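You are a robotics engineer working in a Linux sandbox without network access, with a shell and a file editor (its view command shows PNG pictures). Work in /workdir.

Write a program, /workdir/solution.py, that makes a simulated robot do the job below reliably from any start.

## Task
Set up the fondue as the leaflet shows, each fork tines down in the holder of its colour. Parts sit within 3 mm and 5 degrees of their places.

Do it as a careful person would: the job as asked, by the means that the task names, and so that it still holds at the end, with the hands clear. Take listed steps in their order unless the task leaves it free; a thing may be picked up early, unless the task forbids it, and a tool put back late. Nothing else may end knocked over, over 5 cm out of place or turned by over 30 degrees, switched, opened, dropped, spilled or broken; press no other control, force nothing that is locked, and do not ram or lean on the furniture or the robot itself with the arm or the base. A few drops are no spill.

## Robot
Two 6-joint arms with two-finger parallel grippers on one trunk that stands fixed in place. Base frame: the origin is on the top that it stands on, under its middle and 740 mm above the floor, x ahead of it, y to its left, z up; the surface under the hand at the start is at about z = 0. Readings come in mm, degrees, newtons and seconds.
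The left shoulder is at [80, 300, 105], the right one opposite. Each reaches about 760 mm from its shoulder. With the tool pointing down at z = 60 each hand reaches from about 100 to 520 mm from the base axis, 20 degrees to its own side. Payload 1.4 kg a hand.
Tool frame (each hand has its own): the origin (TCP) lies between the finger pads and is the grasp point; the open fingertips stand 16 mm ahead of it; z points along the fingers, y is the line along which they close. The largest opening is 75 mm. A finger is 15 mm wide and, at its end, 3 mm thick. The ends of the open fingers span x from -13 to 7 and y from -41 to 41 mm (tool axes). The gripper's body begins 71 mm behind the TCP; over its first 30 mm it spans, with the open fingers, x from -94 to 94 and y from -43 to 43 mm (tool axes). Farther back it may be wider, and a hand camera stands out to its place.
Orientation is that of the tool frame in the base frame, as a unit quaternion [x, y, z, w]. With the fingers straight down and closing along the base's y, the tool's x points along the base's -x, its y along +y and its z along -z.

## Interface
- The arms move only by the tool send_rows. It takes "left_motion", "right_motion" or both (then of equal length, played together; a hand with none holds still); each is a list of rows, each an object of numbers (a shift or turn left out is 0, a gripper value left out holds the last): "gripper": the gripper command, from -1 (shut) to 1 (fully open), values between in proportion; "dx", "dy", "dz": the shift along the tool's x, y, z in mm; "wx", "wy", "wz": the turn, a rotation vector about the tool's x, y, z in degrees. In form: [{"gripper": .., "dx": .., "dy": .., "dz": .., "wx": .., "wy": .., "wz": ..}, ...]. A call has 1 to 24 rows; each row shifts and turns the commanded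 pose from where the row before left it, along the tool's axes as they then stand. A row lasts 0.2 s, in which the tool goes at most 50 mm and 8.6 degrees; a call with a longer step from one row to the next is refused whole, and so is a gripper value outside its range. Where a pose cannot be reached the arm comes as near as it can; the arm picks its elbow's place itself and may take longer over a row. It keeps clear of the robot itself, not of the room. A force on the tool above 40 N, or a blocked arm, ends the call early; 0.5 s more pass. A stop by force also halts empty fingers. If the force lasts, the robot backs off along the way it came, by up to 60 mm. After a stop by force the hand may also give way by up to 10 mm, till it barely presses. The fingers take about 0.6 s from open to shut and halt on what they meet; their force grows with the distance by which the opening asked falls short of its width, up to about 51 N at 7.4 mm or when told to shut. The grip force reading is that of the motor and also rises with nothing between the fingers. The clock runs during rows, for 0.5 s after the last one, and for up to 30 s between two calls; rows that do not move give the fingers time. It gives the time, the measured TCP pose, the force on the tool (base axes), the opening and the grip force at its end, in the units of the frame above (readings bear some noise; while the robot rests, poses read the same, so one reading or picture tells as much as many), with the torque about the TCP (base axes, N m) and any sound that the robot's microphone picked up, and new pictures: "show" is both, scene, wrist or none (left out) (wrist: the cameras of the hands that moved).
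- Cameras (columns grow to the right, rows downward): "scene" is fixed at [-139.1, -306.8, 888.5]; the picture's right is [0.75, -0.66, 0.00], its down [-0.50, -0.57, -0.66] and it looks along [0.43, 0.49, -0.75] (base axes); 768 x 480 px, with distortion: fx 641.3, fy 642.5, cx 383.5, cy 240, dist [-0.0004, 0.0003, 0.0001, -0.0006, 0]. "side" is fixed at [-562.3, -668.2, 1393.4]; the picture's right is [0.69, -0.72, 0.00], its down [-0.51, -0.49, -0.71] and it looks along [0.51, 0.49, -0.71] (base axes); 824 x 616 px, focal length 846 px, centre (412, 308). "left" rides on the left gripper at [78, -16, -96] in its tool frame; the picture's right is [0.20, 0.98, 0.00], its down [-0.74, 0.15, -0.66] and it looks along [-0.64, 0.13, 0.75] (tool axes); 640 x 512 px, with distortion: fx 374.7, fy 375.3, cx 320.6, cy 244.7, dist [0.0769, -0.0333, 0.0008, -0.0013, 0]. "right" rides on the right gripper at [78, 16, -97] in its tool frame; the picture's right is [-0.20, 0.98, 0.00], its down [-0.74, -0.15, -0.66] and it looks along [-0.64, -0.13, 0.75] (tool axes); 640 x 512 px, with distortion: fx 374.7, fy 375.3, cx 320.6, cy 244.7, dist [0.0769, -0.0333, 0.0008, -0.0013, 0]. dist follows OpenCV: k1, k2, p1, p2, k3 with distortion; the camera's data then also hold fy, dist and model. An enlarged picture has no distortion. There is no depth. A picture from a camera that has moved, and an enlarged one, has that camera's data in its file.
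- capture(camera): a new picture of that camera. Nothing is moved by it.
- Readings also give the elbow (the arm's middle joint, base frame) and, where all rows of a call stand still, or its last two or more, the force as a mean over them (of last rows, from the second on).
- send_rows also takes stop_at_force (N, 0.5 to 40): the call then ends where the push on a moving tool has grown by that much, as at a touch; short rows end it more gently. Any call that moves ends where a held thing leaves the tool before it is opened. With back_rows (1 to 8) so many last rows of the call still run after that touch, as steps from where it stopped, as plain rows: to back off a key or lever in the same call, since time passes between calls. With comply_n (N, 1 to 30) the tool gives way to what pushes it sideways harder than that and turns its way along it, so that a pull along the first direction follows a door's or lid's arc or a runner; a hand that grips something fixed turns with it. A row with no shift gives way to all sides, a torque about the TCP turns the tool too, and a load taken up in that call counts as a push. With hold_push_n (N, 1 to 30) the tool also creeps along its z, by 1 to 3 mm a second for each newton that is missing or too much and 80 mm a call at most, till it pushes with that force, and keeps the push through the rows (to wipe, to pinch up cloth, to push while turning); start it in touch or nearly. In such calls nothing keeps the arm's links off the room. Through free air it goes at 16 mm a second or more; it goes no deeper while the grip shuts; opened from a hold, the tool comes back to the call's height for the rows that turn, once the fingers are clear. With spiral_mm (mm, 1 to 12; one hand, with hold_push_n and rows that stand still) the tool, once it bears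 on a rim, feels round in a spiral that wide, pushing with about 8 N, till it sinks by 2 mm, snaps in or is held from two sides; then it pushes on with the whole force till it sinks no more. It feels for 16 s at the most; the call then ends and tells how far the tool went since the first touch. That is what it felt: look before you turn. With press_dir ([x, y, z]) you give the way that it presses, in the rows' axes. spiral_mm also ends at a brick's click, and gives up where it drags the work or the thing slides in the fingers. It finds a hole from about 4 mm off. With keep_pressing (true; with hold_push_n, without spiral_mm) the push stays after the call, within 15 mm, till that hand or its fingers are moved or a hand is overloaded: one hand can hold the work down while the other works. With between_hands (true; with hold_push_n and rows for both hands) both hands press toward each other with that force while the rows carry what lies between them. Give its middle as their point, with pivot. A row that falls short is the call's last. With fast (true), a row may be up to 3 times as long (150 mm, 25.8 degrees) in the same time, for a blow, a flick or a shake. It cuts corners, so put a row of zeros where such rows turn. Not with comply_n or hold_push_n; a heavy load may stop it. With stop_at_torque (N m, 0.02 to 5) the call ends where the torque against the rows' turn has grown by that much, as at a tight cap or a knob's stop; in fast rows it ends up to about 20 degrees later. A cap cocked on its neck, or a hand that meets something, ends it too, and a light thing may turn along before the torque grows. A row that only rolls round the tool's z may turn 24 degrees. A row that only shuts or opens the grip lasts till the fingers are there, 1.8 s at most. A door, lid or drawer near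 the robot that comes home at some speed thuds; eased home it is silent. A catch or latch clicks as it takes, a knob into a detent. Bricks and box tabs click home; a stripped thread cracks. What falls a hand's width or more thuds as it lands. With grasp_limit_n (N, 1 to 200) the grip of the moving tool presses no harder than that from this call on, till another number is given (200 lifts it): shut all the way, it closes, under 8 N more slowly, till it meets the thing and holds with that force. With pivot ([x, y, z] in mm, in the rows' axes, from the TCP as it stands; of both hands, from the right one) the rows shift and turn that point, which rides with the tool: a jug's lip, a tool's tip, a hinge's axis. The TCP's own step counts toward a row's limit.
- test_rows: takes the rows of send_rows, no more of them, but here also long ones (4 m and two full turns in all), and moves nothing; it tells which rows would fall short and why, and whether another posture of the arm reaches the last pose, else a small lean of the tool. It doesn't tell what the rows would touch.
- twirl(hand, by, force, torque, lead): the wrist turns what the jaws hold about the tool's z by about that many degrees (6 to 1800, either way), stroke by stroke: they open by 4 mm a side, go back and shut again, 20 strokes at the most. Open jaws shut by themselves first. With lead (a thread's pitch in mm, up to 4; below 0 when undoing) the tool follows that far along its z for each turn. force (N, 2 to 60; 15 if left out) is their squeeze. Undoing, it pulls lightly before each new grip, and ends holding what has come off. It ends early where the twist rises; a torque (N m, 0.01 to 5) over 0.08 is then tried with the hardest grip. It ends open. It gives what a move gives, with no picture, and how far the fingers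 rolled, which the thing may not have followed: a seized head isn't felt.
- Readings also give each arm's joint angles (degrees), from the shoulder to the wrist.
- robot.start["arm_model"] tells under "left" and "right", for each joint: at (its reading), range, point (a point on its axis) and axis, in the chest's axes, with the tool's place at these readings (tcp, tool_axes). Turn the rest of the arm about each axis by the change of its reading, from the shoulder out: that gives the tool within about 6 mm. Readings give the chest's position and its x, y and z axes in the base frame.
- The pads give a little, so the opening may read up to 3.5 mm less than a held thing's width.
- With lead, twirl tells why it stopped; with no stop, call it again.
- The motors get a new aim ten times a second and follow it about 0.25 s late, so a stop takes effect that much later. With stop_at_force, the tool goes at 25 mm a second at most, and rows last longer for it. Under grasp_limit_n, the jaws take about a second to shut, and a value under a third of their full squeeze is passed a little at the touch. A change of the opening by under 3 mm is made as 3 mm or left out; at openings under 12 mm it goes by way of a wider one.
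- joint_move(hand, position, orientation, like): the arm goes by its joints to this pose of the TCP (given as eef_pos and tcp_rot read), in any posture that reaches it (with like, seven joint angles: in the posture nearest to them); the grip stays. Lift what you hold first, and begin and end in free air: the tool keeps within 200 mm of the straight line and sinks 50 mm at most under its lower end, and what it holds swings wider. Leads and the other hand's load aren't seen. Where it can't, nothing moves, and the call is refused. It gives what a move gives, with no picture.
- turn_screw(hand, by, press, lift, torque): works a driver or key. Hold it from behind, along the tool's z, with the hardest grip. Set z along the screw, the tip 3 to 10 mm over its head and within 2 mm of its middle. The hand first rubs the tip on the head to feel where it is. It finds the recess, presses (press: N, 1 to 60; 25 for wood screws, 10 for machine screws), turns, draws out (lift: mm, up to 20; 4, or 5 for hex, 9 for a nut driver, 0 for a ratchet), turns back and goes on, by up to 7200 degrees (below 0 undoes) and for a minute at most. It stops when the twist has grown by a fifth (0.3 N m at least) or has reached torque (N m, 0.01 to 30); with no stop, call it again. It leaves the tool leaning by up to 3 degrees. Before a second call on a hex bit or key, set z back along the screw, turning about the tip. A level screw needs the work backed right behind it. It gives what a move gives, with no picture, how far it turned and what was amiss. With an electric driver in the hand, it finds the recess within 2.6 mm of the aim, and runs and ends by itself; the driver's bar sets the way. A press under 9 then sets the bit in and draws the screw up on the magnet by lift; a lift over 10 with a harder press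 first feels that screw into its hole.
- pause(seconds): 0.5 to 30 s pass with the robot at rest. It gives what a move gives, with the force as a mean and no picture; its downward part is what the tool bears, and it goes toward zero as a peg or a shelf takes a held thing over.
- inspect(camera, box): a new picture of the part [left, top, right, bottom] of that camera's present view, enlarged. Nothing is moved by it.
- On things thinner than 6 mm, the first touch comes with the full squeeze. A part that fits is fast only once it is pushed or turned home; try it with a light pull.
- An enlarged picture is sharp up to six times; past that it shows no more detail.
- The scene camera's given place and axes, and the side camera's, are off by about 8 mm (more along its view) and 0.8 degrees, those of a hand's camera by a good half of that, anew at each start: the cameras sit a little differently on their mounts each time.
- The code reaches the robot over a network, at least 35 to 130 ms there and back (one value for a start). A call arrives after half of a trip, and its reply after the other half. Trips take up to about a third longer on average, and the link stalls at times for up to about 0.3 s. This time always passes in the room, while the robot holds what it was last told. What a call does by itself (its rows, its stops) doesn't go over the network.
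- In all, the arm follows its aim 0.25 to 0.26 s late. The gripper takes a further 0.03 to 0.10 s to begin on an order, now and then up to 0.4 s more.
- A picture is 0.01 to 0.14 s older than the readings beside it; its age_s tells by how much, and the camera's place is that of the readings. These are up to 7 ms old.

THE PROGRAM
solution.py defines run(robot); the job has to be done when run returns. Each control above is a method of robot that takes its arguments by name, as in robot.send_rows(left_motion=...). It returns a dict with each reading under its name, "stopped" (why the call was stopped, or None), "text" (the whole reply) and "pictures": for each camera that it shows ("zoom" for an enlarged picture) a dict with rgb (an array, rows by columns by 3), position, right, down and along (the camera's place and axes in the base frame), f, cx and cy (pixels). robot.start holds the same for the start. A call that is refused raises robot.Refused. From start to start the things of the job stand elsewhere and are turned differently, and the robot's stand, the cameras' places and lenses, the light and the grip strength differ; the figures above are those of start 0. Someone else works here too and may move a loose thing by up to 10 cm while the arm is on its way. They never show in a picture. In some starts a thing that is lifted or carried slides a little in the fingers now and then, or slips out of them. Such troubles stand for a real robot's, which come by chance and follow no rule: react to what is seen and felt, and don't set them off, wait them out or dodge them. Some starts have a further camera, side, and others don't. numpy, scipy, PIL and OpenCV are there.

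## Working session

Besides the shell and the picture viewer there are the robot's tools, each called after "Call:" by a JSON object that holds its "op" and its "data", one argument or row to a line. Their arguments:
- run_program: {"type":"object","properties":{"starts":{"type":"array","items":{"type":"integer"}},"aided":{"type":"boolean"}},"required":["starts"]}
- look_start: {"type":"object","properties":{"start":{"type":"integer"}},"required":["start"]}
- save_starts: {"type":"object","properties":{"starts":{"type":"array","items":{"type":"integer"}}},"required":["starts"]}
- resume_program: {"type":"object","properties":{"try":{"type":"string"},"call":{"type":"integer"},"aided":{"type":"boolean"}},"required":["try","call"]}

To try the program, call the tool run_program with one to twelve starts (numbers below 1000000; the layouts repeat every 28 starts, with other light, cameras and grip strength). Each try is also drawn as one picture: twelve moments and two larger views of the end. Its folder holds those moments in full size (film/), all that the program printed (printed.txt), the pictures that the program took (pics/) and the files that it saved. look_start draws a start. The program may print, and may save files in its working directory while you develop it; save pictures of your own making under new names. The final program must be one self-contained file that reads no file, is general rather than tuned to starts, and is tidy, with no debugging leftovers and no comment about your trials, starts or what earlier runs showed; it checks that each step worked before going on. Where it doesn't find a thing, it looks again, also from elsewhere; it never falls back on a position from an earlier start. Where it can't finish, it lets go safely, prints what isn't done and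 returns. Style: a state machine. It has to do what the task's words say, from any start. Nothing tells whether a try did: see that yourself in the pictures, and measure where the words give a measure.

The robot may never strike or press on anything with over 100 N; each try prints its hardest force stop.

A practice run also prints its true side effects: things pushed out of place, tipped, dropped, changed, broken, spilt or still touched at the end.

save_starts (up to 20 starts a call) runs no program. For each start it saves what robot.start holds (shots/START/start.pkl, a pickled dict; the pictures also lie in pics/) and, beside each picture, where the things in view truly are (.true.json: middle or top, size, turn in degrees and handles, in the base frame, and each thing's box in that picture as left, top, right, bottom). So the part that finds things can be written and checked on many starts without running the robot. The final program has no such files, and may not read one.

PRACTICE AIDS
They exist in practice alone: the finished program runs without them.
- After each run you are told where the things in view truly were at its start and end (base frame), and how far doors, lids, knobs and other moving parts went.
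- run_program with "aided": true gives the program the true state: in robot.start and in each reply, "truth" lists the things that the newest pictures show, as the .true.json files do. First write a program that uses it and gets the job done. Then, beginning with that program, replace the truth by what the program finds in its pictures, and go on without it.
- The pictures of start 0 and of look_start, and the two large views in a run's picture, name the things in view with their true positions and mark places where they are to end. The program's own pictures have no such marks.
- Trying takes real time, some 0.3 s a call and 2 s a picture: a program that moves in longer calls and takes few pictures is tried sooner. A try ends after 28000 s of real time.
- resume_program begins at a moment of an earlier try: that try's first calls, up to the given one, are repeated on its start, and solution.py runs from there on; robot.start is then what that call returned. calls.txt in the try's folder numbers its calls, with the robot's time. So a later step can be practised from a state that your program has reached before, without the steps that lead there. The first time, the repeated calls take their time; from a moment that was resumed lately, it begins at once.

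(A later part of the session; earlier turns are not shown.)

```bash
cd /workdir/dev && cat src/f_arm.py src/h_room.py
```

```text
# ---------------------------------------------------------------- the arms

UPPER_ARM, FOREARM, FOREARM_BEND, WRIST_LINK, HAND_LENGTH, HAND_OFFSET = 264.0, 245.0, 60.0, 74.0, 166.6, 44.0
LOWEST, HIGHEST = np.array([-140, -88, 29, -88, -88, -118]), np.array([140, 118, 175, 88, 88, 118])
JOINT_AXES = (2, 1, 1, 1, 0, 2)
LINK_WEIGHTS = ((0, (0, 0, 0)), (14, (0, 0, 132)), (10, (-55, 0, 122)), (4.7, (0, 0, 50)), (4, (0, 0, 40)), (8, (4, 0, 72)))
FULL_GAP = 75.0


def link_poses(q):
    """Poses of the six links and of the tool against the arm's foot."""
    q, T, poses = np.asarray(q), np.eye(4), []
    steps = (0, 0, 0), (20, 0, 0), (0, 0, UPPER_ARM), (-FOREARM_BEND, 0, FOREARM), (0, 0, WRIST_LINK), (0, 0, 0)
    for i, (step, axis) in enumerate(zip(steps, JOINT_AXES)):
        T = T @ at(*step) @ about(axis, q[..., i])
        poses.append(T)
    return [*poses, T @ at(HAND_OFFSET, 0, HAND_LENGTH)]


def joint_angles(T):
    """The joint angles for tool poses against the arm's foot; the elbow's is 0 where they are out of reach."""
    wrist = (T @ at(-HAND_OFFSET, 0, -HAND_LENGTH))[..., :3, 3]
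    swing = bearing(wrist)
    R = rz(-swing) @ T
    yaw = -np.arcsin(np.clip(R[..., 1, 2], -1, 1)) / RAD
    pitch = wrap(np.arctan2(R[..., 0, 2], R[..., 2, 2]) / RAD - 150) + 150
    roll = bearing((rx(-yaw) @ ry(-pitch) @ R)[..., 0])
    out = norm(wrist[..., :2]) - 20 - WRIST_LINK * np.sin(pitch * RAD)
    up = wrist[..., 2] - WRIST_LINK * np.cos(pitch * RAD)
    forearm = np.hypot(FOREARM, FOREARM_BEND)
    fold = (out ** 2 + up ** 2 - UPPER_ARM ** 2 - forearm ** 2) / (2 * UPPER_ARM * forearm)
    bend = np.arccos(np.clip(fold, -1, 1))
    shoulder = (np.arctan2(out, up) - np.arctan2(forearm * np.sin(bend), UPPER_ARM + forearm * np.cos(bend))) / RAD
    elbow = (bend + np.arctan2(FOREARM_BEND, FOREARM)) / RAD * (np.abs(fold) < 0.98)
    return np.stack([swing, shoulder, elbow, pitch - shoulder - elbow, yaw, roll], -1)


class Tool(Frame):
    """Where a hand truly is. Each joint differs from its reading by an offset, a bend under load, backlash and play."""

    OFFSET, BEND, LASH, PLAY, LOAD = (slice(i, min(i + 6, 25)) for i in range(0, 25, 6))
    PLAY_SIGMAS = np.array([0.06, 0.05, 0.05, 0.08, 0.08, 0.08])
    SIGMAS = np.r_[1.2, 1.2, 1.5, 2.2, 2.2, 2.2, 0, 0.04, 0.05, 0.25, 0.6, 0, [0.04] * 6, PLAY_SIGMAS, 0]

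    def __init__(self, foot, read):
        super().__init__(parent=foot)
        self.values = np.zeros(25)
        self.values[self.BEND], self.values[self.LASH] = (0, 0.03, 0.04, 0.4, 1.2, 0), (-0.11, -0.01, 0, -0.02, -0.07, -0.03)
        self.read, self.heading, self.load_place = read, np.zeros(6), np.zeros(3)
        self.correct(0)

    def torques(self, q):
        """Gravity's torques on the joints (N m): from the arm itself, and from each newton of a load."""
        poses = link_poses(q)
        origins, axes = (np.array([T[:3, k] for T, k in zip(poses, columns)]) for columns in ([3] * 6, JOINT_AXES))
        places = np.array([carry(T, place) for T, (_, place) in zip(poses, LINK_WEIGHTS)] + [carry(poses[6], self.load_place)])
        each = (np.cross(places[:, None] - origins, -UP) * axes).sum(2) / 1000
        return np.array([weight for weight, _ in LINK_WEIGHTS]) @ np.tril(each[:6]), each[6]

    def errors(self, q):
        own, load = self.torques(q)
        v = self.values
        return v[self.OFFSET] + v[self.BEND] * (own + v[self.LOAD] * load) + v[self.LASH] * self.heading + v[self.PLAY]

    def correct(self, step):
        self.values += step
        self.q = self.read + self.errors(self.read)
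        self.poses = link_poses(self.q)
        self.T = self.poses[6]

    def slopes(self):
        J = np.array([np.r_[np.cross(T[:3, k], self.T[:3, 3] - T[:3, 3]) * RAD, T[:3, k]] for T, k in zip(self.poses, JOINT_AXES)]).T
        own, load = self.torques(self.read)
        return np.c_[J, J * (own + self.values[self.LOAD] * load), J * self.heading, J, J @ (self.values[self.BEND] * load)]

    def follow(self, read, belief):
        moved, self.read = read - self.read, read
        self.heading = np.clip(self.heading + moved / 0.1, -1, 1)
        keep = np.exp(-np.sqrt(norm(moved) / 10))
        self.values[self.PLAY] *= keep
        belief.loosen(self.slots[self.PLAY], self.PLAY_SIGMAS * np.sqrt(1 - keep ** 2), keep)
        self.correct(0)

    def bear(self, weight, place, belief):
        self.values[self.LOAD], self.load_place = weight, place
        belief.loosen(self.slots[self.LOAD], [weight / 2], 0)
        self.correct(0)


class Stopped(Exception):
    """The robot ended a move early."""


class Arm:
    GIVE = np.array([0, 0.28, 0.28, 7, 7, 7])           # degrees by which the motors give way for each N m of a load
    STICK = np.array([0.5, 0.5, 0.7, 1.1, 1.1, 1.1])    # degrees by which friction may hold the joints off their command
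    MOST_TRIM = np.array([10, 10, 10, 3, 3, 3])

    def __init__(self, robot, belief, name, team):
        self.robot, self.belief, self.name, self.team = robot, belief, name, team
        self.side = 1 if name == "left" else -1
        self.drawn_foot = at(60, 300 * self.side, 104.8)
        self.foot = belief.add(Frame(self.drawn_foot), (2, 2, 4, 0.7, 0.9, 0.2))
        self.command = self.read_pose(robot.start)
        self.tool = belief.add(Tool(self.foot, joint_angles(inv(self.drawn_foot) @ self.command)), Tool.SIGMAS)
        mount = inv(self.command) @ camera_pose(robot.start["pictures"][name])
        self.camera = belief.add(Frame(mount, self.tool), (4, 3, 5.5, 0.35, 0.35, 0.35))
        self.body = PALM, camera_housing(self.side)
        self.body_skin = np.vstack([shape.skin(3, 0.2) for shape in self.body])
        self.held, self.grip, self.weight, self.trim = None, None, 0.0, np.zeros(6)
        self.note(robot.start)

    def read_pose(self, reply):
        return pose(Rotation.from_quat(reply[self.name + "_tcp_rot"]).as_matrix(), reply[self.name + "_eef_pos"])

    def note(self, reply):
        self.tool.follow(joint_angles(inv(self.drawn_foot) @ self.read_pose(reply)), self.belief)
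        self.gap = reply[self.name + "_finger_gap"]

    def distrust(self):
        """Opens the calibration to correction again."""
        self.belief.loosen(self.tool.slots[Tool.OFFSET], 0.15 * Tool.SIGMAS[Tool.OFFSET])

    def parts(self, q=None, gap=None):
        """The fingers, the hand's body and the links, as they stand now or at other joint angles."""
        poses = self.tool.poses if q is None else link_poses(q)
        return [Frame(poses[6], self.foot, fingers(round(gap or self.gap, 1)), 1.0),
                *[Frame(poses[6], self.foot, shape, 2.0) for shape in self.body],
                *[Frame(T, self.foot, shape) for T, shape in zip(poses, LINKS)]]

    def angles(self, poses):
        return joint_angles(inv(self.foot.world) @ poses)

    def leeway(self, q):
        """Degrees to the nearest joint limit."""
        read = q - self.tool.errors(self.tool.read)
        return np.minimum(read - LOWEST, HIGHEST - read).min(-1)

    def bear(self, thing):
        """Reckons from now on with the weight of this thing in the hand, or with none."""
        self.weight = thing.weight if thing else 0.0
        self.tool.bear(self.weight, carry(thing.T, thing.shape.middle) if thing else np.zeros(3), self.belief)

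    def sag(self, read):
        return self.GIVE * self.weight * self.tool.torques(read)[1]

    def commanded(self):
        return joint_angles(inv(self.drawn_foot) @ self.command)

    def rebase(self):
        """The robot may shift its command unasked; in free air it can't lie far from where the arm has come to rest."""
        lag = self.tool.read - self.sag(self.tool.read) - self.commanded()
        self.command = self.drawn_foot @ link_poses(self.commanded() + lag - lag.clip(-self.STICK, self.STICK))[6]

    def send(self, path, gap=None, **options):
        """Moves through these true joint angles, one row each."""
        reads = [q - self.tool.errors(q - self.tool.errors(q)) for q in path]
        return self.play(self.drawn_foot @ link_poses([read - self.sag(read) for read in reads])[6], gap, **options)

    def play(self, commands, gap=None, **options):
        for first in range(0, len(commands), 24):
            rows = []
            for command in commands[first:first + 24]:
                step, self.command = inv(self.command) @ command, command
                rows.append(dict(zip(("dx", "dy", "dz", "wx", "wy", "wz"), np.r_[step[:3, 3], turn_of(step[:3, :3])].tolist())))
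                if gap is not None:
                    rows[-1]["gripper"] = float(np.clip(2 * gap / FULL_GAP - 1, -1, 1))
            reply = self.robot.send_rows(**{self.name + "_motion": rows}, **options)
            for arm in self.team:
                arm.note(reply)
            if reply["stopped"]:
                self.command, self.trim = self.read_pose(reply), np.zeros(6)
                raise Stopped(reply["stopped"])
        return reply

    def rest(self, rows=1, gap=None, **options):
        return self.play([self.command] * rows, gap, **options)

    def aimed(self):
        """The true joint angles that the present command asks for."""
        read = self.commanded() + self.sag(self.commanded())
        return read + self.tool.errors(read)

    def swing(self, stops, speed=1.0, gap=None, **options):
        """Moves the joints evenly to each of these true angles in turn, easing in and out."""
        path, start = [], self.aimed()
        for stop in stops:
            for count in itertools.count(1):
                shares = np.arange(count + 1) / count
                leg = start + np.outer(0.3 * shares + 0.35 * (1 - np.cos(np.pi * shares)), stop - start)
                T = link_poses(leg)[6]
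                steps = inv(T[:-1]) @ T[1:]
                if norm(steps[:, :3, 3]).max() < 44 * speed and norm(turn_of(steps[:, :3, :3])).max() < 8 * speed:
                    break
            path, start = [*path, *leg[1:]], stop
        self.trim = np.zeros(6)
        self.send(path, gap, **options)
        self.rebase()

    def slide(self, goal, pace=6.0, **options):
        """Moves the tool straight to a true pose, by so many mm in each row."""
        start = self.foot.world @ link_poses(self.aimed())[6]
        way = change(start, changed(goal, self.trim))
        count = int(max(norm(way[:3]) / pace, norm(way[3:]) / min(pace / 2, 6))) + 1
        self.send(self.angles(np.array([changed(start, way * (i + 1) / count) for i in range(count)])), **options)

    def draw_off(self, shift):
        """Moves the tool straight into free air."""
        self.slide(at(*shift) @ self.tool.world)
        self.rebase()

    def settle(self, goal, point, within, tries=4, **options):
        """Slides to a true pose and trims till a point that rides with the tool is within so many mm of its place."""
        for _ in range(tries):
            self.slide(goal, **options)
            error = change(self.tool.world @ at(*point), goal @ at(*point))
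            if norm(error[:3]) < within and norm(error[3:]) < 0.5 + within:
                break
            step = lever(-goal[:3, :3] @ point) @ (error * (0.7, 0.7, 0.7, 0.5, 0.5, 0.5))
            self.trim = np.clip(self.trim + step, -self.MOST_TRIM, self.MOST_TRIM)
        return error
# ---------------------------------------------------------------- the room: clearance, routes and places to look from

class Setback(Exception):
    """A step did not work out."""


def framed(cameras, spots, distance):
    """Which spots lie within distance and well inside the pictures of these hand cameras, clear of shut fingers."""
    local = carry(inv(cameras), spots)
    across, down = (local[..., i] / local[..., 2].clip(1) for i in (0, 1))
    return (np.abs(across) < 0.72) & (down > -0.54) & (down < np.minimum(1.2 * np.abs(across) - 0.22, 0.25)) & (norm(local) < distance)


class Room:
    LOW_CLUTTER, HIGH_CLUTTER = 170, 290      # how high things that are not part of the set may stand, near and far

    def __init__(self, robot):
        self.belief, self.arms = Belief(), []
        self.arms += [Arm(robot, self.belief, name, self.arms) for name in ("left", "right")]
        self.slate, self.stack, self.forks = fondue_set()
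        self.things = [self.belief.add(thing, np.ones(6)) for thing in (self.slate, *self.stack, *self.forks)]
        self.mast = Frame(shape=MAST)
        self.bare_votes, self.under = np.zeros(len(TABLE)), np.zeros(len(TABLE), bool)
        self.openness = np.full(TABLE_SIZE, -60.0)
        self.finger_skin = fingers(0).skin(3, 0.2)
        self.link_skins = [shape.skin(40) for shape in LINKS]
        self.random = np.random.default_rng(0)

    @property
    def bare(self):
        return self.bare_votes > 0

    def other(self, arm):
        return self.arms[arm is self.arms[0]]

    def standing(self, without=()):
        return [thing for thing in self.things if thing.known and thing not in without]

    def obstacles(self, arm):
        return [*self.standing([arm.held]), self.mast, *self.other(arm).parts()]

    def claim(self, things):
        """Maps the ground that is bare or under these things; something unknown may stand on the rest, if that is wide."""
        for thing in things:
            self.under |= KDTree(carry(thing.world, thing.shape.surface)[:, :2]).query(TABLE[:, :2])[0] < 14
        unknown = np.pad(~(self.bare | self.under).reshape(TABLE_SIZE), 3, constant_values=True)
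        unknown = ndimage.binary_opening(unknown, np.ones((3, 3)))[3:-3, 3:-3]
        if not unknown.all():
            signed = ndimage.distance_transform_edt(~unknown) - ndimage.distance_transform_edt(unknown)
            self.openness = TABLE_STEP * (signed - np.sign(signed) / 2)

    def room_from_clutter(self, arm, points):
        """Distance of each point from where something unknown may stand."""
        reach = norm(points[..., :2] - arm.foot.world[:2, 3])
        height = np.clip(self.LOW_CLUTTER + 1.4 * (reach - 330), self.LOW_CLUTTER, self.HIGH_CLUTTER)
        cells = np.moveaxis((points - TABLE[0])[..., :2] / TABLE_STEP, -1, 0)
        return np.maximum(points[..., 2] - height, ndimage.map_coordinates(self.openness, cells, order=1, cval=-60))

    @staticmethod
    def nearest(points, obstacles):
        """Distance of each point from the nearest of the obstacles."""
        room, flat = np.full(points.shape[:-1], 45.0), points.reshape(-1, 3)
        low, high = flat.min(0), flat.max(0)
        for obstacle in obstacles:
            T = obstacle.world
            middle = carry(T, obstacle.shape.middle)
            if norm(middle - middle.clip(low, high)) < obstacle.shape.radius + 45:
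                room = np.minimum(room, obstacle.shape.distance(carry(inv(T), flat)).reshape(room.shape))
        return room

    def clearance(self, arm, q, gap, obstacles, load=None, floor=0):
        """The room round each point of an arm, its hand and its load at these joint angles: from what is known, and from clutter."""
        poses = [arm.foot.world @ T for T in link_poses(q)]
        points = np.vstack([self.finger_skin + np.outer(np.sign(self.finger_skin[:, 1] + 1e-9), (0, gap / 2, 0)), arm.body_skin])
        pads = 0.07 * (norm(points[:, [0, 2]]) - 25).clip(0)
        if load:
            points, pads = np.vstack([points, carry(load.T, load.shape.surface)]), np.r_[pads, np.zeros(len(load.shape.surface))]
        points = carry(poses[6], points)
        own = np.minimum(*(LINKS[i].distance(carry(inv(poses[i]), points)) for i in (0, 1)))
        links = np.concatenate([carry(poses[i], self.link_skins[i]) for i in (1, 2, 3, 4)], 1)
        room = np.minimum(np.minimum(points[..., 2] - floor, own), self.nearest(points, obstacles)) - pads
        return np.c_[room, self.nearest(links, obstacles) - 10], self.room_from_clutter(arm, points)

    def room_to_move(self, arm, q):
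        return [room.min(1) for room in self.clearance(arm, q, arm.gap, self.obstacles(arm), arm.held, 15)]

    @staticmethod
    def raised(arm, q, level):
        """Joint angles that bring the tool up to a level, unturned if the arm can do that."""
        T = link_poses(q)[6]
        rise = max(level - T[2, 3], 0)
        straight = joint_angles(up(rise) @ T)
        return straight if arm.leeway(straight) > 2 else q - (0, rise / norm(T[:2, 3]) / RAD, 0, 0, 0, 0)

    def route(self, arm, goal):
        """Joint angles to pass through on a clear way to the goal, the one that keeps best away from clutter."""
        start = arm.aimed()
        ends = self.room_to_move(arm, np.array([start, goal]))[0]
        hands = link_poses([start, goal])[6][:, :3, 3]

        def cost(way):
            path = np.vstack([np.linspace(a, b, int(np.abs(b - a) @ (9, 9, 8, 5, 4, 3) / 20) + 3) for a, b in chain([start, *way, goal])])
            away = norm(link_poses(path)[6][:, None, :3, 3] - hands)
            wanted, total = np.minimum((ends - 1.5 + 0.12 * away).min(1), 22), len(path)
            for i in range(3):
                room, from_clutter = self.room_to_move(arm, path[i::3])
                if (room < wanted[i::3]).any() or (arm.leeway(np.array([goal, *way])) < 0).any():
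                    return np.inf, np.inf
                total += 0.5 * (25 - from_clutter).clip(0).sum()
            return total, total - len(path)

        def ways():
            yield []
            for rise in (0, 20, 45, 80, 130, 200):
                highs = [self.raised(arm, q, hands[:, 2].max() + rise) for q in (start, goal)]
                yield from ([(highs[0] + highs[1]) / 2], highs[1:], highs[:1], highs)
            for spread in np.linspace(0.3, 1.5, 120):
                yield [q + spread * self.random.normal((0, -20, 0, 0, 0, 0), (15, 12, 15, 15, 15, 25)) for q in (start, goal)]

        least, best = np.inf, None
        for count, way in enumerate(ways()):
            total, exposure = cost(way)
            if total < least:
                least, best = total, way
            if exposure < 10 or count > 24 and least < np.inf:
                break
        if best is None:
            raise Setback(f"no clear way for the {arm.name} arm")
        return [*best, goal]

    def go(self, arm, goal):
        arm.swing(self.route(arm, goal), 0.5 if arm.held else 0.9)

    def park(self, arm):
        goal = np.array([10 * arm.side, -25, 85, 75, 0, 0])
        if np.abs(arm.aimed() - goal).max() > 5:
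            self.go(arm, goal)

    def vantage(self, arm, spots, weights, distance, liking=lambda eyes: 1, slant=45):
        """Joint angles from which the hand's camera sees most of these spots, and how much that is worth."""
        count, random = 6000, self.random
        aims = spots[random.choice(len(spots), count, p=weights / weights.sum())]
        cameras = (pose(p=aims) @ rz(random.uniform(0, 360, count)) @ ry(180 - random.uniform(0, slant, count))
                   @ up(-distance * random.uniform(0.8, 1.25, count)) @ rz(random.uniform(0, 360, count))
                   @ rx(-random.uniform(8, 24, count)))
        q = arm.angles(cameras @ inv(arm.camera.T))
        reachable = arm.leeway(q) > 4
        cameras, q = cameras[reachable], q[reachable]
        eyes = cameras[:, :3, 3]
        worths = framed(cameras, spots, 1.6 * distance) * unit(eyes[:, None] - spots)[..., 2].clip(0) ** (90 / slant - 1) * weights
        factor = liking(eyes) * (1 - 0.001 * np.abs(q - arm.tool.q) @ (1, 1, 1, 0.5, 0.5, 0.3))
        order, best, screens = np.argsort(-worths.sum(1) * factor), (None, 0.0), self.obstacles(arm)
        for batch in np.array_split(order, len(order) // 50 + 1):
            if not len(batch) or worths[batch[0]].sum() * factor[batch[0]] <= 1.1 * best[1]:
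                break
            for i in batch[np.minimum(*self.room_to_move(arm, q[batch])) > 22]:
                worth = worths[i] @ in_sight(spots, eyes[i], screens) * factor[i]
                best = (q[i], worth) if worth > best[1] else best
        return best
```

```bash
cd /workdir/dev && cat src/i_watch.py src/j_plan.py
```

```text
# ---------------------------------------------------------------- keeping the belief up to date with the hands' cameras

class Watch(Room):
    EXPECTED, SOUGHT = 0.62, 0.75       # the share of its edges that a thing has to show, where it is expected and elsewhere
    NUDGE = np.array([2.5, 2.5, 1, 1, 1, 2])    # how far a thing may have been pushed and still be followed

    def __init__(self, robot):
        super().__init__(robot)
        self.holder_votes = np.zeros((len(HOLDERS), len(COLOURS)))

    def view(self, arm, blockers):
        picture = arm.rest(2, show="wrist")["pictures"][arm.name]
        return View(picture, arm.camera, [part for each in blockers for part in each.parts()])

    def sight_fingers(self, arm):
        """Finds how the hand's camera sits against its fingers."""
        for gap in (FULL_GAP, 40, 10):
            arm.rest(3, gap)
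            view = self.view(arm, [])
            tips = Frame(parent=arm.tool, shape=fingers(arm.gap))
            fit = Fit(view, tips, [], self.belief.doubt(tips, view), starts=60)
            if fit.share < self.SOUGHT:
                return False
            self.belief.learn(fit)
        return True

    def look(self, arm):
        """Takes in a new picture from a hand's camera, and gives the things that it shows."""
        view, things = self.view(arm, self.arms), self.standing()
        table = self.table_colour(view)
        things.sort(key=lambda thing: -len(Trace(view, thing, self.standing()).points))
        seen = [thing for thing in things if self.follow(arm, view, table, thing)]
        seen += [thing for thing in self.things if thing.missing and self.find(view, table, thing)]
        if self.slate in seen:
            self.read_holders(view, table)
        self.note_bare_table(view)
        return seen

    def follow(self, arm, view, table, thing):
        """Fits a thing where it is expected, or notes that it is missing there."""
        others, prior = self.standing([thing]), self.belief.doubt(thing, view)
        fit = Fit(view, thing, others, prior)
        loose, vague = thing.parent is None, np.trace(prior[:3, :3]) > 8 ** 2
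        if fit.count >= 50 and fit.share < self.SOUGHT and not vague:
            nudged = Fit(view, thing, others, prior + np.diag(self.NUDGE ** 2))
            if nudged.share > max(self.SOUGHT, fit.share + 0.15):
                fit = nudged
                self.belief.loosen(thing.slots, self.NUDGE)
        if vague:
            seen = fit.count >= 35 and fit.share > self.SOUGHT and (not loose or colour_match(view, table, fit.placed, others) >= 0.5)
        else:
            seen = fit.count >= 20 and fit.share > self.EXPECTED
        if seen:
            self.belief.learn(fit)
            thing.missing = False
        elif loose and not thing.missing and fit.count >= 30 and (vague or fit.share < 0.5) and view.shows(thing, others) > 0.7:
            thing.missing = True
            arm.distrust()
        return seen

    def find(self, view, table, thing):
        """Searches a whole view for a thing."""
        others = [other for other in self.standing([thing]) if other.parent is not thing and not other.missing]
        fits = []
        for doubt in (thing.FOUND, thing.FALLEN)[:1 + thing.fallen]:
            def fitted(T):
                probe = Frame(T, shape=thing.shape)
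                return Fit(view, probe, others, self.belief.doubt(probe, view) + np.diag(np.square(doubt)), (4, 4, 6, 4, 4, 6))

            for T in likely_poses(view, table, thing, others):
                fits.append(fitted(T))
                if fits[-1].share > 0.5 and ROUND < thing.period < 180:
                    fits += [fitted(T @ rz(spin)) for spin in range(ROUND, thing.period, ROUND)]
            fits = [fit for fit in fits if fit.share > self.SOUGHT and (fit.count > 150 or view.shows(fit.placed, others) > 0.8)
                    and colour_match(view, table, fit.placed, others) >= 0.5]
            if fits:
                fit = max(fits, key=lambda each: each.gain)
                thing.T, thing.known, thing.missing, fit.thing = fit.thing.T, True, False, thing
                self.belief.loosen(thing.slots, doubt, 0)
                self.belief.learn(fit)
                return True
        return False

    def read_holders(self, view, table):
        for votes, (x, y) in zip(self.holder_votes, HOLDERS):
            values = view.colours(carry(self.slate.world, circle(8, HOLDER_TOP + 0.5) + (x, y, 0)), self.standing())
            votes += [has_colour(values, table, colour).sum() for colour in COLOURS]
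        order = max(itertools.permutations(range(len(HOLDERS))), key=lambda each: self.holder_votes[each, range(len(COLOURS))].sum())
        if (self.holder_votes[order, range(len(COLOURS))] > 0.6 * self.holder_votes.sum(1)[list(order)] + 4).sum() >= len(COLOURS) - 1:
            for fork, holder in zip(self.forks, order):
                fork.offset = (*HOLDERS[holder], HOLDER_FLOOR)

    def table_colour(self, view, sure=False):
        """The table's colour in a view: where it is known to be bare, else beside the things, else (unless sure) anywhere."""
        beside = ndimage.binary_dilation(self.under.reshape(TABLE_SIZE), iterations=2).ravel() & ~self.under
        for spots in (self.bare, beside) if sure else (self.bare, beside, TABLE[:, 0] < 560):
            values = view.colours(TABLE[spots], self.standing())
            if len(values) >= 20:
                return np.median(values[values.sum(1) >= np.percentile(values.sum(1), 20)], 0)
        return None if sure else np.median(view.levels[3], (0, 1))

    def note_bare_table(self, view):
        self.claim([thing for thing in self.standing() if thing.parent is None])
        table = self.table_colour(view, True)
        shown = np.all([view.sees(TABLE + step, self.standing()) for step in circle(16, 0, 4)], 0)
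        shown &= unit(view.world[:3, 3] - TABLE)[:, 2] > 0.6
        if shown.any() and table is not None:
            values = view.sample(view.project(TABLE[shown, None] + np.column_stack(grid(*[np.arange(-10, 11, 2.5)] * 2, [0])))[0], 1)
            bare = ~shown
            bare[shown] = (np.ptp(values.mean(2), axis=1) < 0.08 * table.mean()) & has_colour(values, table, "table").all(1)
            bare = ndimage.binary_opening(bare.reshape(TABLE_SIZE), np.ones((3, 3))).ravel()
            self.bare_votes = np.clip(self.bare_votes + shown * np.where(bare, 1, -0.6), -3, 3)
            self.claim([])

    def look_for(self, things, most=14):
        """Looks from one place after another till these things are found; tells whether they are."""
        spots = TABLE[(TABLE % (2 * TABLE_STEP) == 0).all(1)]
        weights, eyes_tried = np.exp(-(norm((spots - (400, 180, 0)) / (290, 480, 1)) ** 4)), []
        for _ in range(most):
            lost = [thing for thing in things if thing.missing]
            if not lost:
                break
            near = [np.exp(-(norm(spots - carry(thing.world, thing.shape.middle)) / 130) ** 2) for thing in lost if thing.known]
            wanted = weights * (0.1 + 0.9 * (len(near) < len(lost)) + 10 * sum(near))

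            def liking(eyes):
                return np.prod([1 - 0.7 * np.exp(-(norm(eyes - eye) / 120) ** 2) for eye in eyes_tried], 0)

            (q, _), arm = max(((self.vantage(arm, spots, wanted, 380, liking), arm) for arm in self.arms), key=lambda each: each[0][1])
            if q is None:
                break
            self.park(self.other(arm))
            self.go(arm, q)
            if not arm.held and arm.gap > 15:
                arm.rest(3, 10)
            self.look(arm)
            eyes_tried.append(arm.camera.world[:3, 3])
            weights[framed(arm.camera.world, spots, 600)] *= 0.2
        return not any(thing.missing for thing in things)
# ---------------------------------------------------------------- choosing arms, grips, and places to pass things on

HOVER = 22          # how far clear of a thing the fingers stop for a first look, and a part over its seat
DETOUR = 12         # what a hand-over costs against other ways


def withdrawn(grip, distance):
    """The tool's pose in the thing's frame, so far back from a grip."""
    return at(*grip.out * distance) @ grip.pose


def ends(grips):
    """The tool's poses in the thing's frame at these grips, and where the way to them begins."""
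    return np.array([[withdrawn(grip, share * (grip.depth + HOVER)) for grip in grips] for share in (0, 1)])


class Planner(Watch):
    def seat(self, thing):
        """A thing's pose on its support."""
        return pose(self.slate.world[:3, :3], carry(thing.support.world, thing.offset))

    def target(self, thing):
        """Where to put a thing: as near to its place on the slate as to that on its support."""
        return (self.seat(thing) + self.slate.world @ at(*thing.place)) / 2

    @staticmethod
    def strain(arm, poses):
        """How near an arm comes to its limits in going through the poses along the first axis."""
        leeway = arm.leeway(arm.angles(poses)).min(0)
        return np.where(leeway > 3, 40 / leeway.clip(3), np.inf)

    def awkwardness(self, arm, poses, gap, obstacles):
        """The strain of these poses and how little room they leave; infinite where they can't be had."""
        costs = self.strain(arm, poses).ravel()
        for stage in poses.reshape(len(poses), -1, 4, 4):
            left = np.flatnonzero(np.isfinite(costs))
            for batch in np.array_split(left, len(left) // 300 + 1) if len(left) else ():
                room, from_clutter = self.clearance(arm, arm.angles(stage[batch]), gap, obstacles)
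                costs[batch] += np.where(room.min(1) > 0.3, 0.25 * np.exp(-room.clip(0) / 6).sum(1), np.inf)
                costs[batch] += 0.02 * (20 - from_clutter).clip(0, 60).sum(1)
        return costs.reshape(poses.shape[1:-2])

    def fixed(self, without):
        return [*self.standing([without]), self.mast]

    def pick_costs(self, arm, thing, T, grips):
        obstacles = [*self.fixed(thing), Frame(T, shape=thing.shape)]
        return self.awkwardness(arm, T @ ends(grips), max(grip.opening for grip in grips), obstacles) + [grip.cost for grip in grips]

    def put_costs(self, arm, thing, goals, grips, depth):
        """The cost of bringing a thing down to each goal (rows) with each grip (columns), and of leaving it there."""
        held, left = goals[:, None] @ ends(grips)[:, None]
        gap = min(grips[0].width + 12, FULL_GAP)
        return self.awkwardness(arm, np.array([held, left, up(depth + HOVER) @ held]), gap, self.fixed(thing))

    def seat_costs(self, arm, thing, grips):
        return self.put_costs(arm, thing, self.seat(thing) @ rz(np.arange(0, 360, thing.period)), grips, thing.depth)

    def best_taking(self, arm, thing):
        """The cost and the grip with which an arm would best take a fork from the other, to seat it."""
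        grips = [grip for grip in thing.grips if grip.kind == "take"][::len(TURNS)]
        if not grips:
            return np.inf, None
        costs = self.seat_costs(arm, thing, grips).min(0) + [grip.cost for grip in grips]
        return DETOUR + costs.min(), grips[costs.argmin()]

    def finish_costs(self, arm, thing):
        """For each of a thing's grips, the cost of seating it once this arm holds it so."""
        passed_on = np.where([grip.kind == "offer" for grip in thing.grips], self.best_taking(self.other(arm), thing)[0], np.inf)
        return np.minimum(self.seat_costs(arm, thing, thing.grips).min(0), passed_on)

    def best_pick(self, thing):
        """The arm and the grip to pick a thing up with: to seat it, or else to bring it within the other arm's reach."""
        picks = np.array([self.pick_costs(arm, thing, thing.world, thing.grips) for arm in self.arms])
        if not np.isfinite(picks).any():
            raise Setback(f"no hand can get at the {thing.name}")
        finishes = np.array([self.finish_costs(arm, thing) if np.isfinite(costs).any() else costs for arm, costs in zip(self.arms, picks)])
        costs = picks + finishes.clip(None, 1000)
        arm, grip = np.unravel_index(costs.argmin(), costs.shape)
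        return self.arms[arm], thing.grips[grip]

    @staticmethod
    def present_grip(arm):
        return arm.grip._replace(pose=inv(arm.held.T))

    def best_seating(self, arm):
        """The turn with which an arm best seats what it holds, or None if it can't."""
        costs = self.seat_costs(arm, arm.held, [self.present_grip(arm)])[:, 0]
        return rz(costs.argmin() * arm.held.period) if np.isfinite(costs).any() else None

    def free_spots(self, thing):
        """Poses in which a thing would lie on bare table, and how much room each leaves round it."""
        bare = self.bare | (self.nearest(TABLE + (0, 0, 5), [Frame(thing.origin, shape=thing.shape)]) < 1)
        bare &= self.nearest(TABLE + (0, 0, 5), self.fixed(thing)) > 10
        poses = (pose(p=TABLE[bare])[:, None] @ rz(TURNS) @ thing.on_table).reshape(-1, 4, 4)
        outlines = carry(poses, thing.shape.surface[::5]) * (1, 1, 0)
        return poses, KDTree(TABLE[~bare]).query(outlines)[0].min(1)

    def best_spot(self, arm, passing_on=True):
        """Where an arm should set down what it holds, for one of the arms to seat it from there."""
        thing = arm.held
        if thing in self.forks:
            thing.face(-UP)
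        grip = self.present_grip(arm)
        poses, room = self.free_spots(thing)
        costs = self.strain(arm, poses @ ends([grip])) + np.where(room > 22, 250 / room.clip(22, 70), np.inf)
        chosen = self.random.permutation(np.flatnonzero(np.isfinite(costs)))[:300]
        poses, costs, takers = poses[chosen], costs[chosen], []
        for taker in self.arms if passing_on else ():
            finishes = self.finish_costs(taker, thing)
            if np.isfinite(finishes).any():
                takers.append((taker, [each for each, cost in zip(thing.grips, finishes) if cost < np.inf], finishes[finishes < np.inf]))
        hopes = costs + np.min([(self.strain(taker, poses[:, None] @ ends(grips)[:, None]) + finishes).min(1)
                                for taker, grips, finishes in takers] or [0 * costs], 0)
        options = []
        for i in np.argsort(hopes)[:np.isfinite(hopes).sum()]:
            cost = costs[i] + self.put_costs(arm, thing, poses[i:i + 1], [grip], 0)[0, 0]
            if np.isfinite(cost) and takers:
                cost += min((self.pick_costs(taker, thing, poses[i], grips) + finishes).min() for taker, grips, finishes in takers)
            options += [(cost, i)] * bool(np.isfinite(cost))
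            if len(options) == 10:
                break
        if not options:
            raise Setback(f"no free spot for the {thing.name}")
        return poses[min(options)[1]]

    def best_meeting(self, giver, grip):
        """Joint angles at which one arm offers its fork, and the turn about it with which the other takes this grip."""
        taker, fork, count = self.other(giver), giver.held, 4000
        places = self.random.uniform((200, -120, 140), (460, 160, 340), (count, 3))
        forks = pose(Rotation.from_quat(self.random.normal(size=(count, 4))).as_matrix(), places) @ up(-grip.pose[2, 3])
        gives = forks @ ends([self.present_grip(giver)])
        costs = self.strain(giver, gives) + 0.01 * places[:, 2]
        forks, gives, costs = forks[costs < np.inf], gives[:, costs < np.inf], costs[costs < np.inf]
        takes = forks[:, None] @ rz(TURNS) @ ends([grip])[:, None]
        hopes, options = costs[:, None] + self.strain(taker, takes), []
        for i in np.argsort(hopes.min(1))[:np.isfinite(hopes.min(1)).sum()]:
            q = giver.angles(gives[0, i])
            if min(room.min() for room in self.clearance(giver, q[None], giver.gap, self.fixed(fork), fork)) > 30:
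                totals = costs[i] + self.awkwardness(taker, takes[:, i], grip.opening, [*self.fixed(fork), *giver.parts(q)])
                k = totals.argmin()
                if totals[k] < np.inf:
                    leaving = self.awkwardness(giver, gives[:, i:i + 1], giver.grip.opening, taker.parts(taker.angles(takes[0, i, k]), 12))
                    options += [(totals[k] + leaving[0], i, k)] * bool(leaving[0] < np.inf)
            if len(options) == 25:
                break
        if not options:
            raise Setback(f"the hands can't meet with the {fork.name}")
        _, i, k = min(options)
        return giver.angles(gives[0, i]), grip._replace(pose=rz(TURNS[k]) @ grip.pose)
```

```bash
cd /workdir/dev && cat src/k_job.py
```

```text
# ---------------------------------------------------------------- taking hold of things and putting them down

class Hands(Planner):
    TOUCH = 18                                          # N; more than the joints' friction shows
    SURE = 0.45                                         # mm; the doubt that is borne about a thing against its seat
    CLOSING = np.array([1.5, 1.5, 1.5, 2, 2, 2])        # how far a thing moves as fingers shut or open on it
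    SLIDING = np.array([1.2, 0.1, 1.2, 0.3, 2, 0.7])    # how far it may creep in them, in the tool's axes

    def doubt_grip(self, arm, sigmas):
        reach = lever(arm.held.T[:3, 3] - (0, 0, 10))
        self.belief.loosen(arm.held.slots, reach @ np.diag(sigmas ** 2.0) @ reach.T)

    @staticmethod
    def gripping(arm):
        return max(arm.grip.width - 7, 0.8) < arm.gap < arm.grip.width + 4

    def lose(self, arm):
        """Notes that what an arm held has fallen."""
        thing, arm.held = arm.held, None
        self.belief.hand_over(thing, None)
        arm.bear(None)
        thing.T = at(*carry(thing.world, thing.shape.middle)[:2], 0) @ thing.at_rest
        thing.missing = thing.fallen = True

    def check_held(self, arm, witness=None):
        """Looks how a thing sits in the hand."""
        thing = arm.held
        for sigmas in (self.SLIDING, 4 * self.CLOSING):
            if not self.gripping(arm):
                break
            self.doubt_grip(arm, sigmas)
            if sum(thing in self.look(each) for each in (arm, witness) if each):
                return
        raise Setback(f"the {thing.name} is not in the hand as it should be")

    def grasp(self, arm, thing, grip):
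        """Brings the open fingers round a thing and shuts them; gives False if it turns out to lie elsewhere."""
        def aim(distance):
            return thing.world @ withdrawn(grip, distance)

        arm.rest(3, grip.opening)
        planned = aim(0)
        self.go(arm, arm.angles(aim(grip.depth + HOVER)))
        for distance, within in ((grip.depth + 5, 1.5), (3, 1.2), (0, 0.9)):
            if thing not in self.look(arm) and distance:
                thing.missing = thing.parent is None
                raise Setback(f"the {thing.name} is not where it was")
            if apart(planned, aim(0), 30) > 15:
                return False
            arm.settle(aim(distance), np.array([0, 0, 12]), within, stop_at_force=self.TOUCH)
        arm.rest(4, 0)
        arm.grip = grip
        if not self.gripping(arm):
            arm.rest(3, grip.opening)
            self.belief.loosen(thing.slots, 3 * self.CLOSING)
            raise Setback(f"the fingers missed the {thing.name}")
        arm.held = thing
        self.belief.hand_over(thing, arm.tool)
        self.doubt_grip(arm, self.CLOSING)
        return True

    def withdraw(self, arm, thing, grip, gap):
        """Opens the fingers to a gap and draws them off a thing."""
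        arm.rest(4, gap)
        arm.held = None
        arm.rebase()
        arm.draw_off(thing.world[:3, :3] @ grip.out * (grip.depth + HOVER))

    def vagueness(self, thing):
        """By how many mm a thing may stand elsewhere across its support than is believed."""
        return np.sqrt(np.linalg.eigvalsh(self.belief.doubt(thing, thing.support)[:2, :2]).max())

    def witness(self, arm):
        """Brings the other hand's camera to where it sees the held thing over its seat from the side, if it can."""
        other, thing = self.other(arm), arm.held
        foot = thing.world[:3, 3]
        across = unit(np.cross(arm.camera.world[:3, 3] - foot, UP))
        spots = np.vstack([carry(each.world, each.shape.surface[::3]) for each in (thing, self.slate)]) + UP
        weights = np.exp(-norm(spots - foot) / 60)
        q, _ = self.vantage(other, spots, weights, 300, lambda eyes: 0.3 + np.abs(unit(eyes - foot) @ across), 80)
        if q is None:
            return None
        if other.gap > 15:
            other.rest(3, 10)
        self.go(other, q)
        self.look(other)
        return other

    def put(self, arm, goal, depth, parent):
        """Lowers what an arm holds into the pose that goal() gives, and leaves it there."""
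        thing = arm.held

        def aim(height):
            return up(height) @ goal() @ inv(thing.T)

        def miss(height):
            return change(thing.world, up(height) @ goal())

        self.go(arm, arm.angles(aim(depth + HOVER)))
        planned = goal()
        self.check_held(arm)
        witness = self.witness(arm) if parent and self.vagueness(thing) > self.SURE else None
        if parent and parent.missing or apart(planned, goal(), 30) > 15:
            raise Setback("the slate is not where it was")
        for _ in range(4):
            arm.settle(aim(depth + 5), thing.T[:3, 3], 0.8 if parent else 2)
            self.check_held(arm, witness)
            if norm(miss(depth + 5)[:2]) < (1 if parent else 3) and norm(miss(depth + 5)[3:]) < (1.2 if parent else 2):
                break
        for height in np.linspace(min(depth, 4 + depth / 1.2), 0, 2 + int(depth / 30)) if depth else (0,):
            arm.settle(aim(height), thing.T[:3, 3], 0.9, 3, pace=4, stop_at_force=self.TOUCH)
        self.check_held(arm, witness)
        if miss(0)[2] < -3 - 0.05 * depth:
            raise Setback(f"the {thing.name} does not go down")
        grip, resting = self.present_grip(arm), up(min(miss(0)[2], 0) - 1) @ arm.tool.world
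        self.belief.hand_over(thing, parent)
        self.belief.loosen(thing.slots, self.CLOSING)
        arm.bear(None)
        arm.slide(resting, pace=4)
        self.withdraw(arm, thing, grip, min(grip.width + 12, FULL_GAP))

    def misfit(self, thing):
        """How far a thing is from sitting in its place, as a share of what is allowed."""
        lean = angle_between(thing.world[:3, 2], self.slate.world[:3, 2])
        errors = [change(seat, thing.world) for seat in (self.seat(thing), self.slate.world @ at(*thing.place))]
        spin = abs(wrap(errors[0][5], thing.period)) if thing.period > ROUND else 0
        return max(*(norm(error[:3]) / 3 for error in errors), lean / 5, spin / 5)

    def inspect(self, arm, thing):
        """Looks at a thing that was just put down, from elsewhere too till its place is sure; tells whether it was seen."""
        seen = False
        for attempt in range(4):
            if attempt:
                spots, last = carry(thing.world, thing.shape.surface[::4]) + 2 * UP, arm.camera.world[:3, 3]
                q, _ = self.vantage(arm, spots, np.ones(len(spots)), 260, lambda eyes: 1 - np.exp(-(norm(eyes - last) / 120) ** 2), 60)
                if q is None:
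                    break
                self.belief.loosen(thing.slots, attempt * self.CLOSING * (not seen))
                self.go(arm, q)
            seen |= thing in self.look(arm)
            if seen and self.vagueness(thing) < self.SURE:
                break
        return seen


# ---------------------------------------------------------------- the job, as a state machine

class Job(Hands):
    """Each state is a method that gives the next one."""

    MOST_SETBACKS = 8           # with any one thing

    def __init__(self, robot):
        super().__init__(robot)
        self.troubles = Setback, Stopped, robot.Refused
        self.setbacks = collections.Counter()
        self.thing = self.arm = self.spin = None
        self.awake = False

    def run(self):
        state = self.wake
        while state:
            try:
                state = state()
            except self.troubles as trouble:
                print(f"Setback in {state.__name__}: {trouble}")
                self.setbacks[self.thing] += 1
                state = None if state == self.give_up else self.recover if self.setbacks[self.thing] < self.MOST_SETBACKS else self.give_up

    def wake(self):
        for arm in self.arms:
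            arm.swing([arm.aimed() - (0, 30, 0, 0, 0, 0)], 0.8)
        for arm in self.arms:
            self.park(arm)
            for turn_aside in (-25, 25, 0):
                if self.sight_fingers(arm):
                    break
                self.go(arm, arm.aimed() + (0, 0, 0, 0, turn_aside, 0))
        self.awake = True
        return self.survey

    def survey(self):
        self.look_for(self.things)
        return self.choose

    def choose(self):
        waiting = [thing for thing in (*self.stack, *self.forks) if not thing.placed]
        if not waiting:
            return self.finish
        self.thing = thing = waiting[0]
        self.arm = arm = next((arm for arm in self.arms if arm.held), None)
        if not self.look_for([self.slate, thing]):
            raise Setback(f"the {thing.name if thing.missing else 'slate'} can't be found")
        if thing.offset is None:
            self.slate.missing = True
            raise Setback("the holders' colours are not clear")
        if arm is None:
            return self.pick
        self.spin = self.best_seating(arm)
        if self.spin is not None:
            return self.place
        if arm.grip.kind == "offer" and self.best_taking(self.other(arm), thing)[0] < np.inf:
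            return self.hand_over
        return self.set_down

    def pick(self):
        thing = self.thing
        arm, grip = self.best_pick(thing)
        self.park(self.other(arm))
        thing.origin, seated = thing.world, thing.parent is self.slate
        if self.grasp(arm, thing, grip):
            arm.bear(thing)
            arm.draw_off(UP * (HOVER + 15 + thing.depth * seated))
            self.check_held(arm)
        return self.choose

    def hand_over(self):
        giver, taker, fork = self.arm, self.other(self.arm), self.thing
        q, grip = self.best_meeting(giver, self.best_taking(taker, fork)[1])
        self.park(taker)
        self.go(giver, q)
        self.check_held(giver)
        if self.grasp(taker, fork, grip):
            giver.bear(None)
            taker.bear(fork)
            self.withdraw(giver, fork, giver.grip, giver.grip.opening)
            self.check_held(taker, giver)
            self.park(giver)
        return self.choose

    def set_down(self):
        arm, thing = self.arm, self.thing
        spot = self.best_spot(arm)
        self.park(self.other(arm))
        self.put(arm, lambda: spot, 0, None)
        if thing in self.look(arm) and thing in self.stack:
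            self.belief.level(thing, None, 0)
        return self.choose

    def place(self):
        arm, thing = self.arm, self.thing
        self.park(self.other(arm))
        self.put(arm, lambda: self.target(thing) @ self.spin, thing.depth, self.slate)
        if not self.inspect(arm, thing):
            self.belief.hand_over(thing, None)
            thing.missing = thing.fallen = True
            raise Setback(f"the {thing.name} is not to be seen in its place")
        if self.misfit(thing) > (1 if thing in self.forks else 0.7) + 0.1 * min(self.setbacks[thing], 3):
            raise Setback(f"the {thing.name} does not sit right")
        thing.placed = True
        return self.choose

    def recover(self):
        if not self.awake:
            return self.wake
        for arm in self.arms:
            arm.rest(2)
            if arm.held and arm.gap < max(arm.grip.width - 10, 0.8):
                self.lose(arm)
            if self.room_to_move(arm, arm.aimed()[None])[0][0] < 10:
                rise = arm.held.depth + HOVER if arm.held else 40
                arm.swing([self.raised(arm, arm.aimed(), arm.tool.T[2, 3] + rise * share) for share in (0.3, 0.6, 1)], 0.3)
        return self.choose

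    def finish(self):
        for arm in self.arms:
            self.park(arm)
        print("The fondue is set up.")

    def give_up(self):
        print("Not done:", ", ".join(thing.name for thing in (*self.stack, *self.forks) if not thing.placed))
        for arm in self.arms:
            if arm.held:
                spot = self.best_spot(arm, False)
                self.put(arm, lambda: spot, 0, None)
            self.park(arm)


def run(robot):
    Job(robot).run()
```

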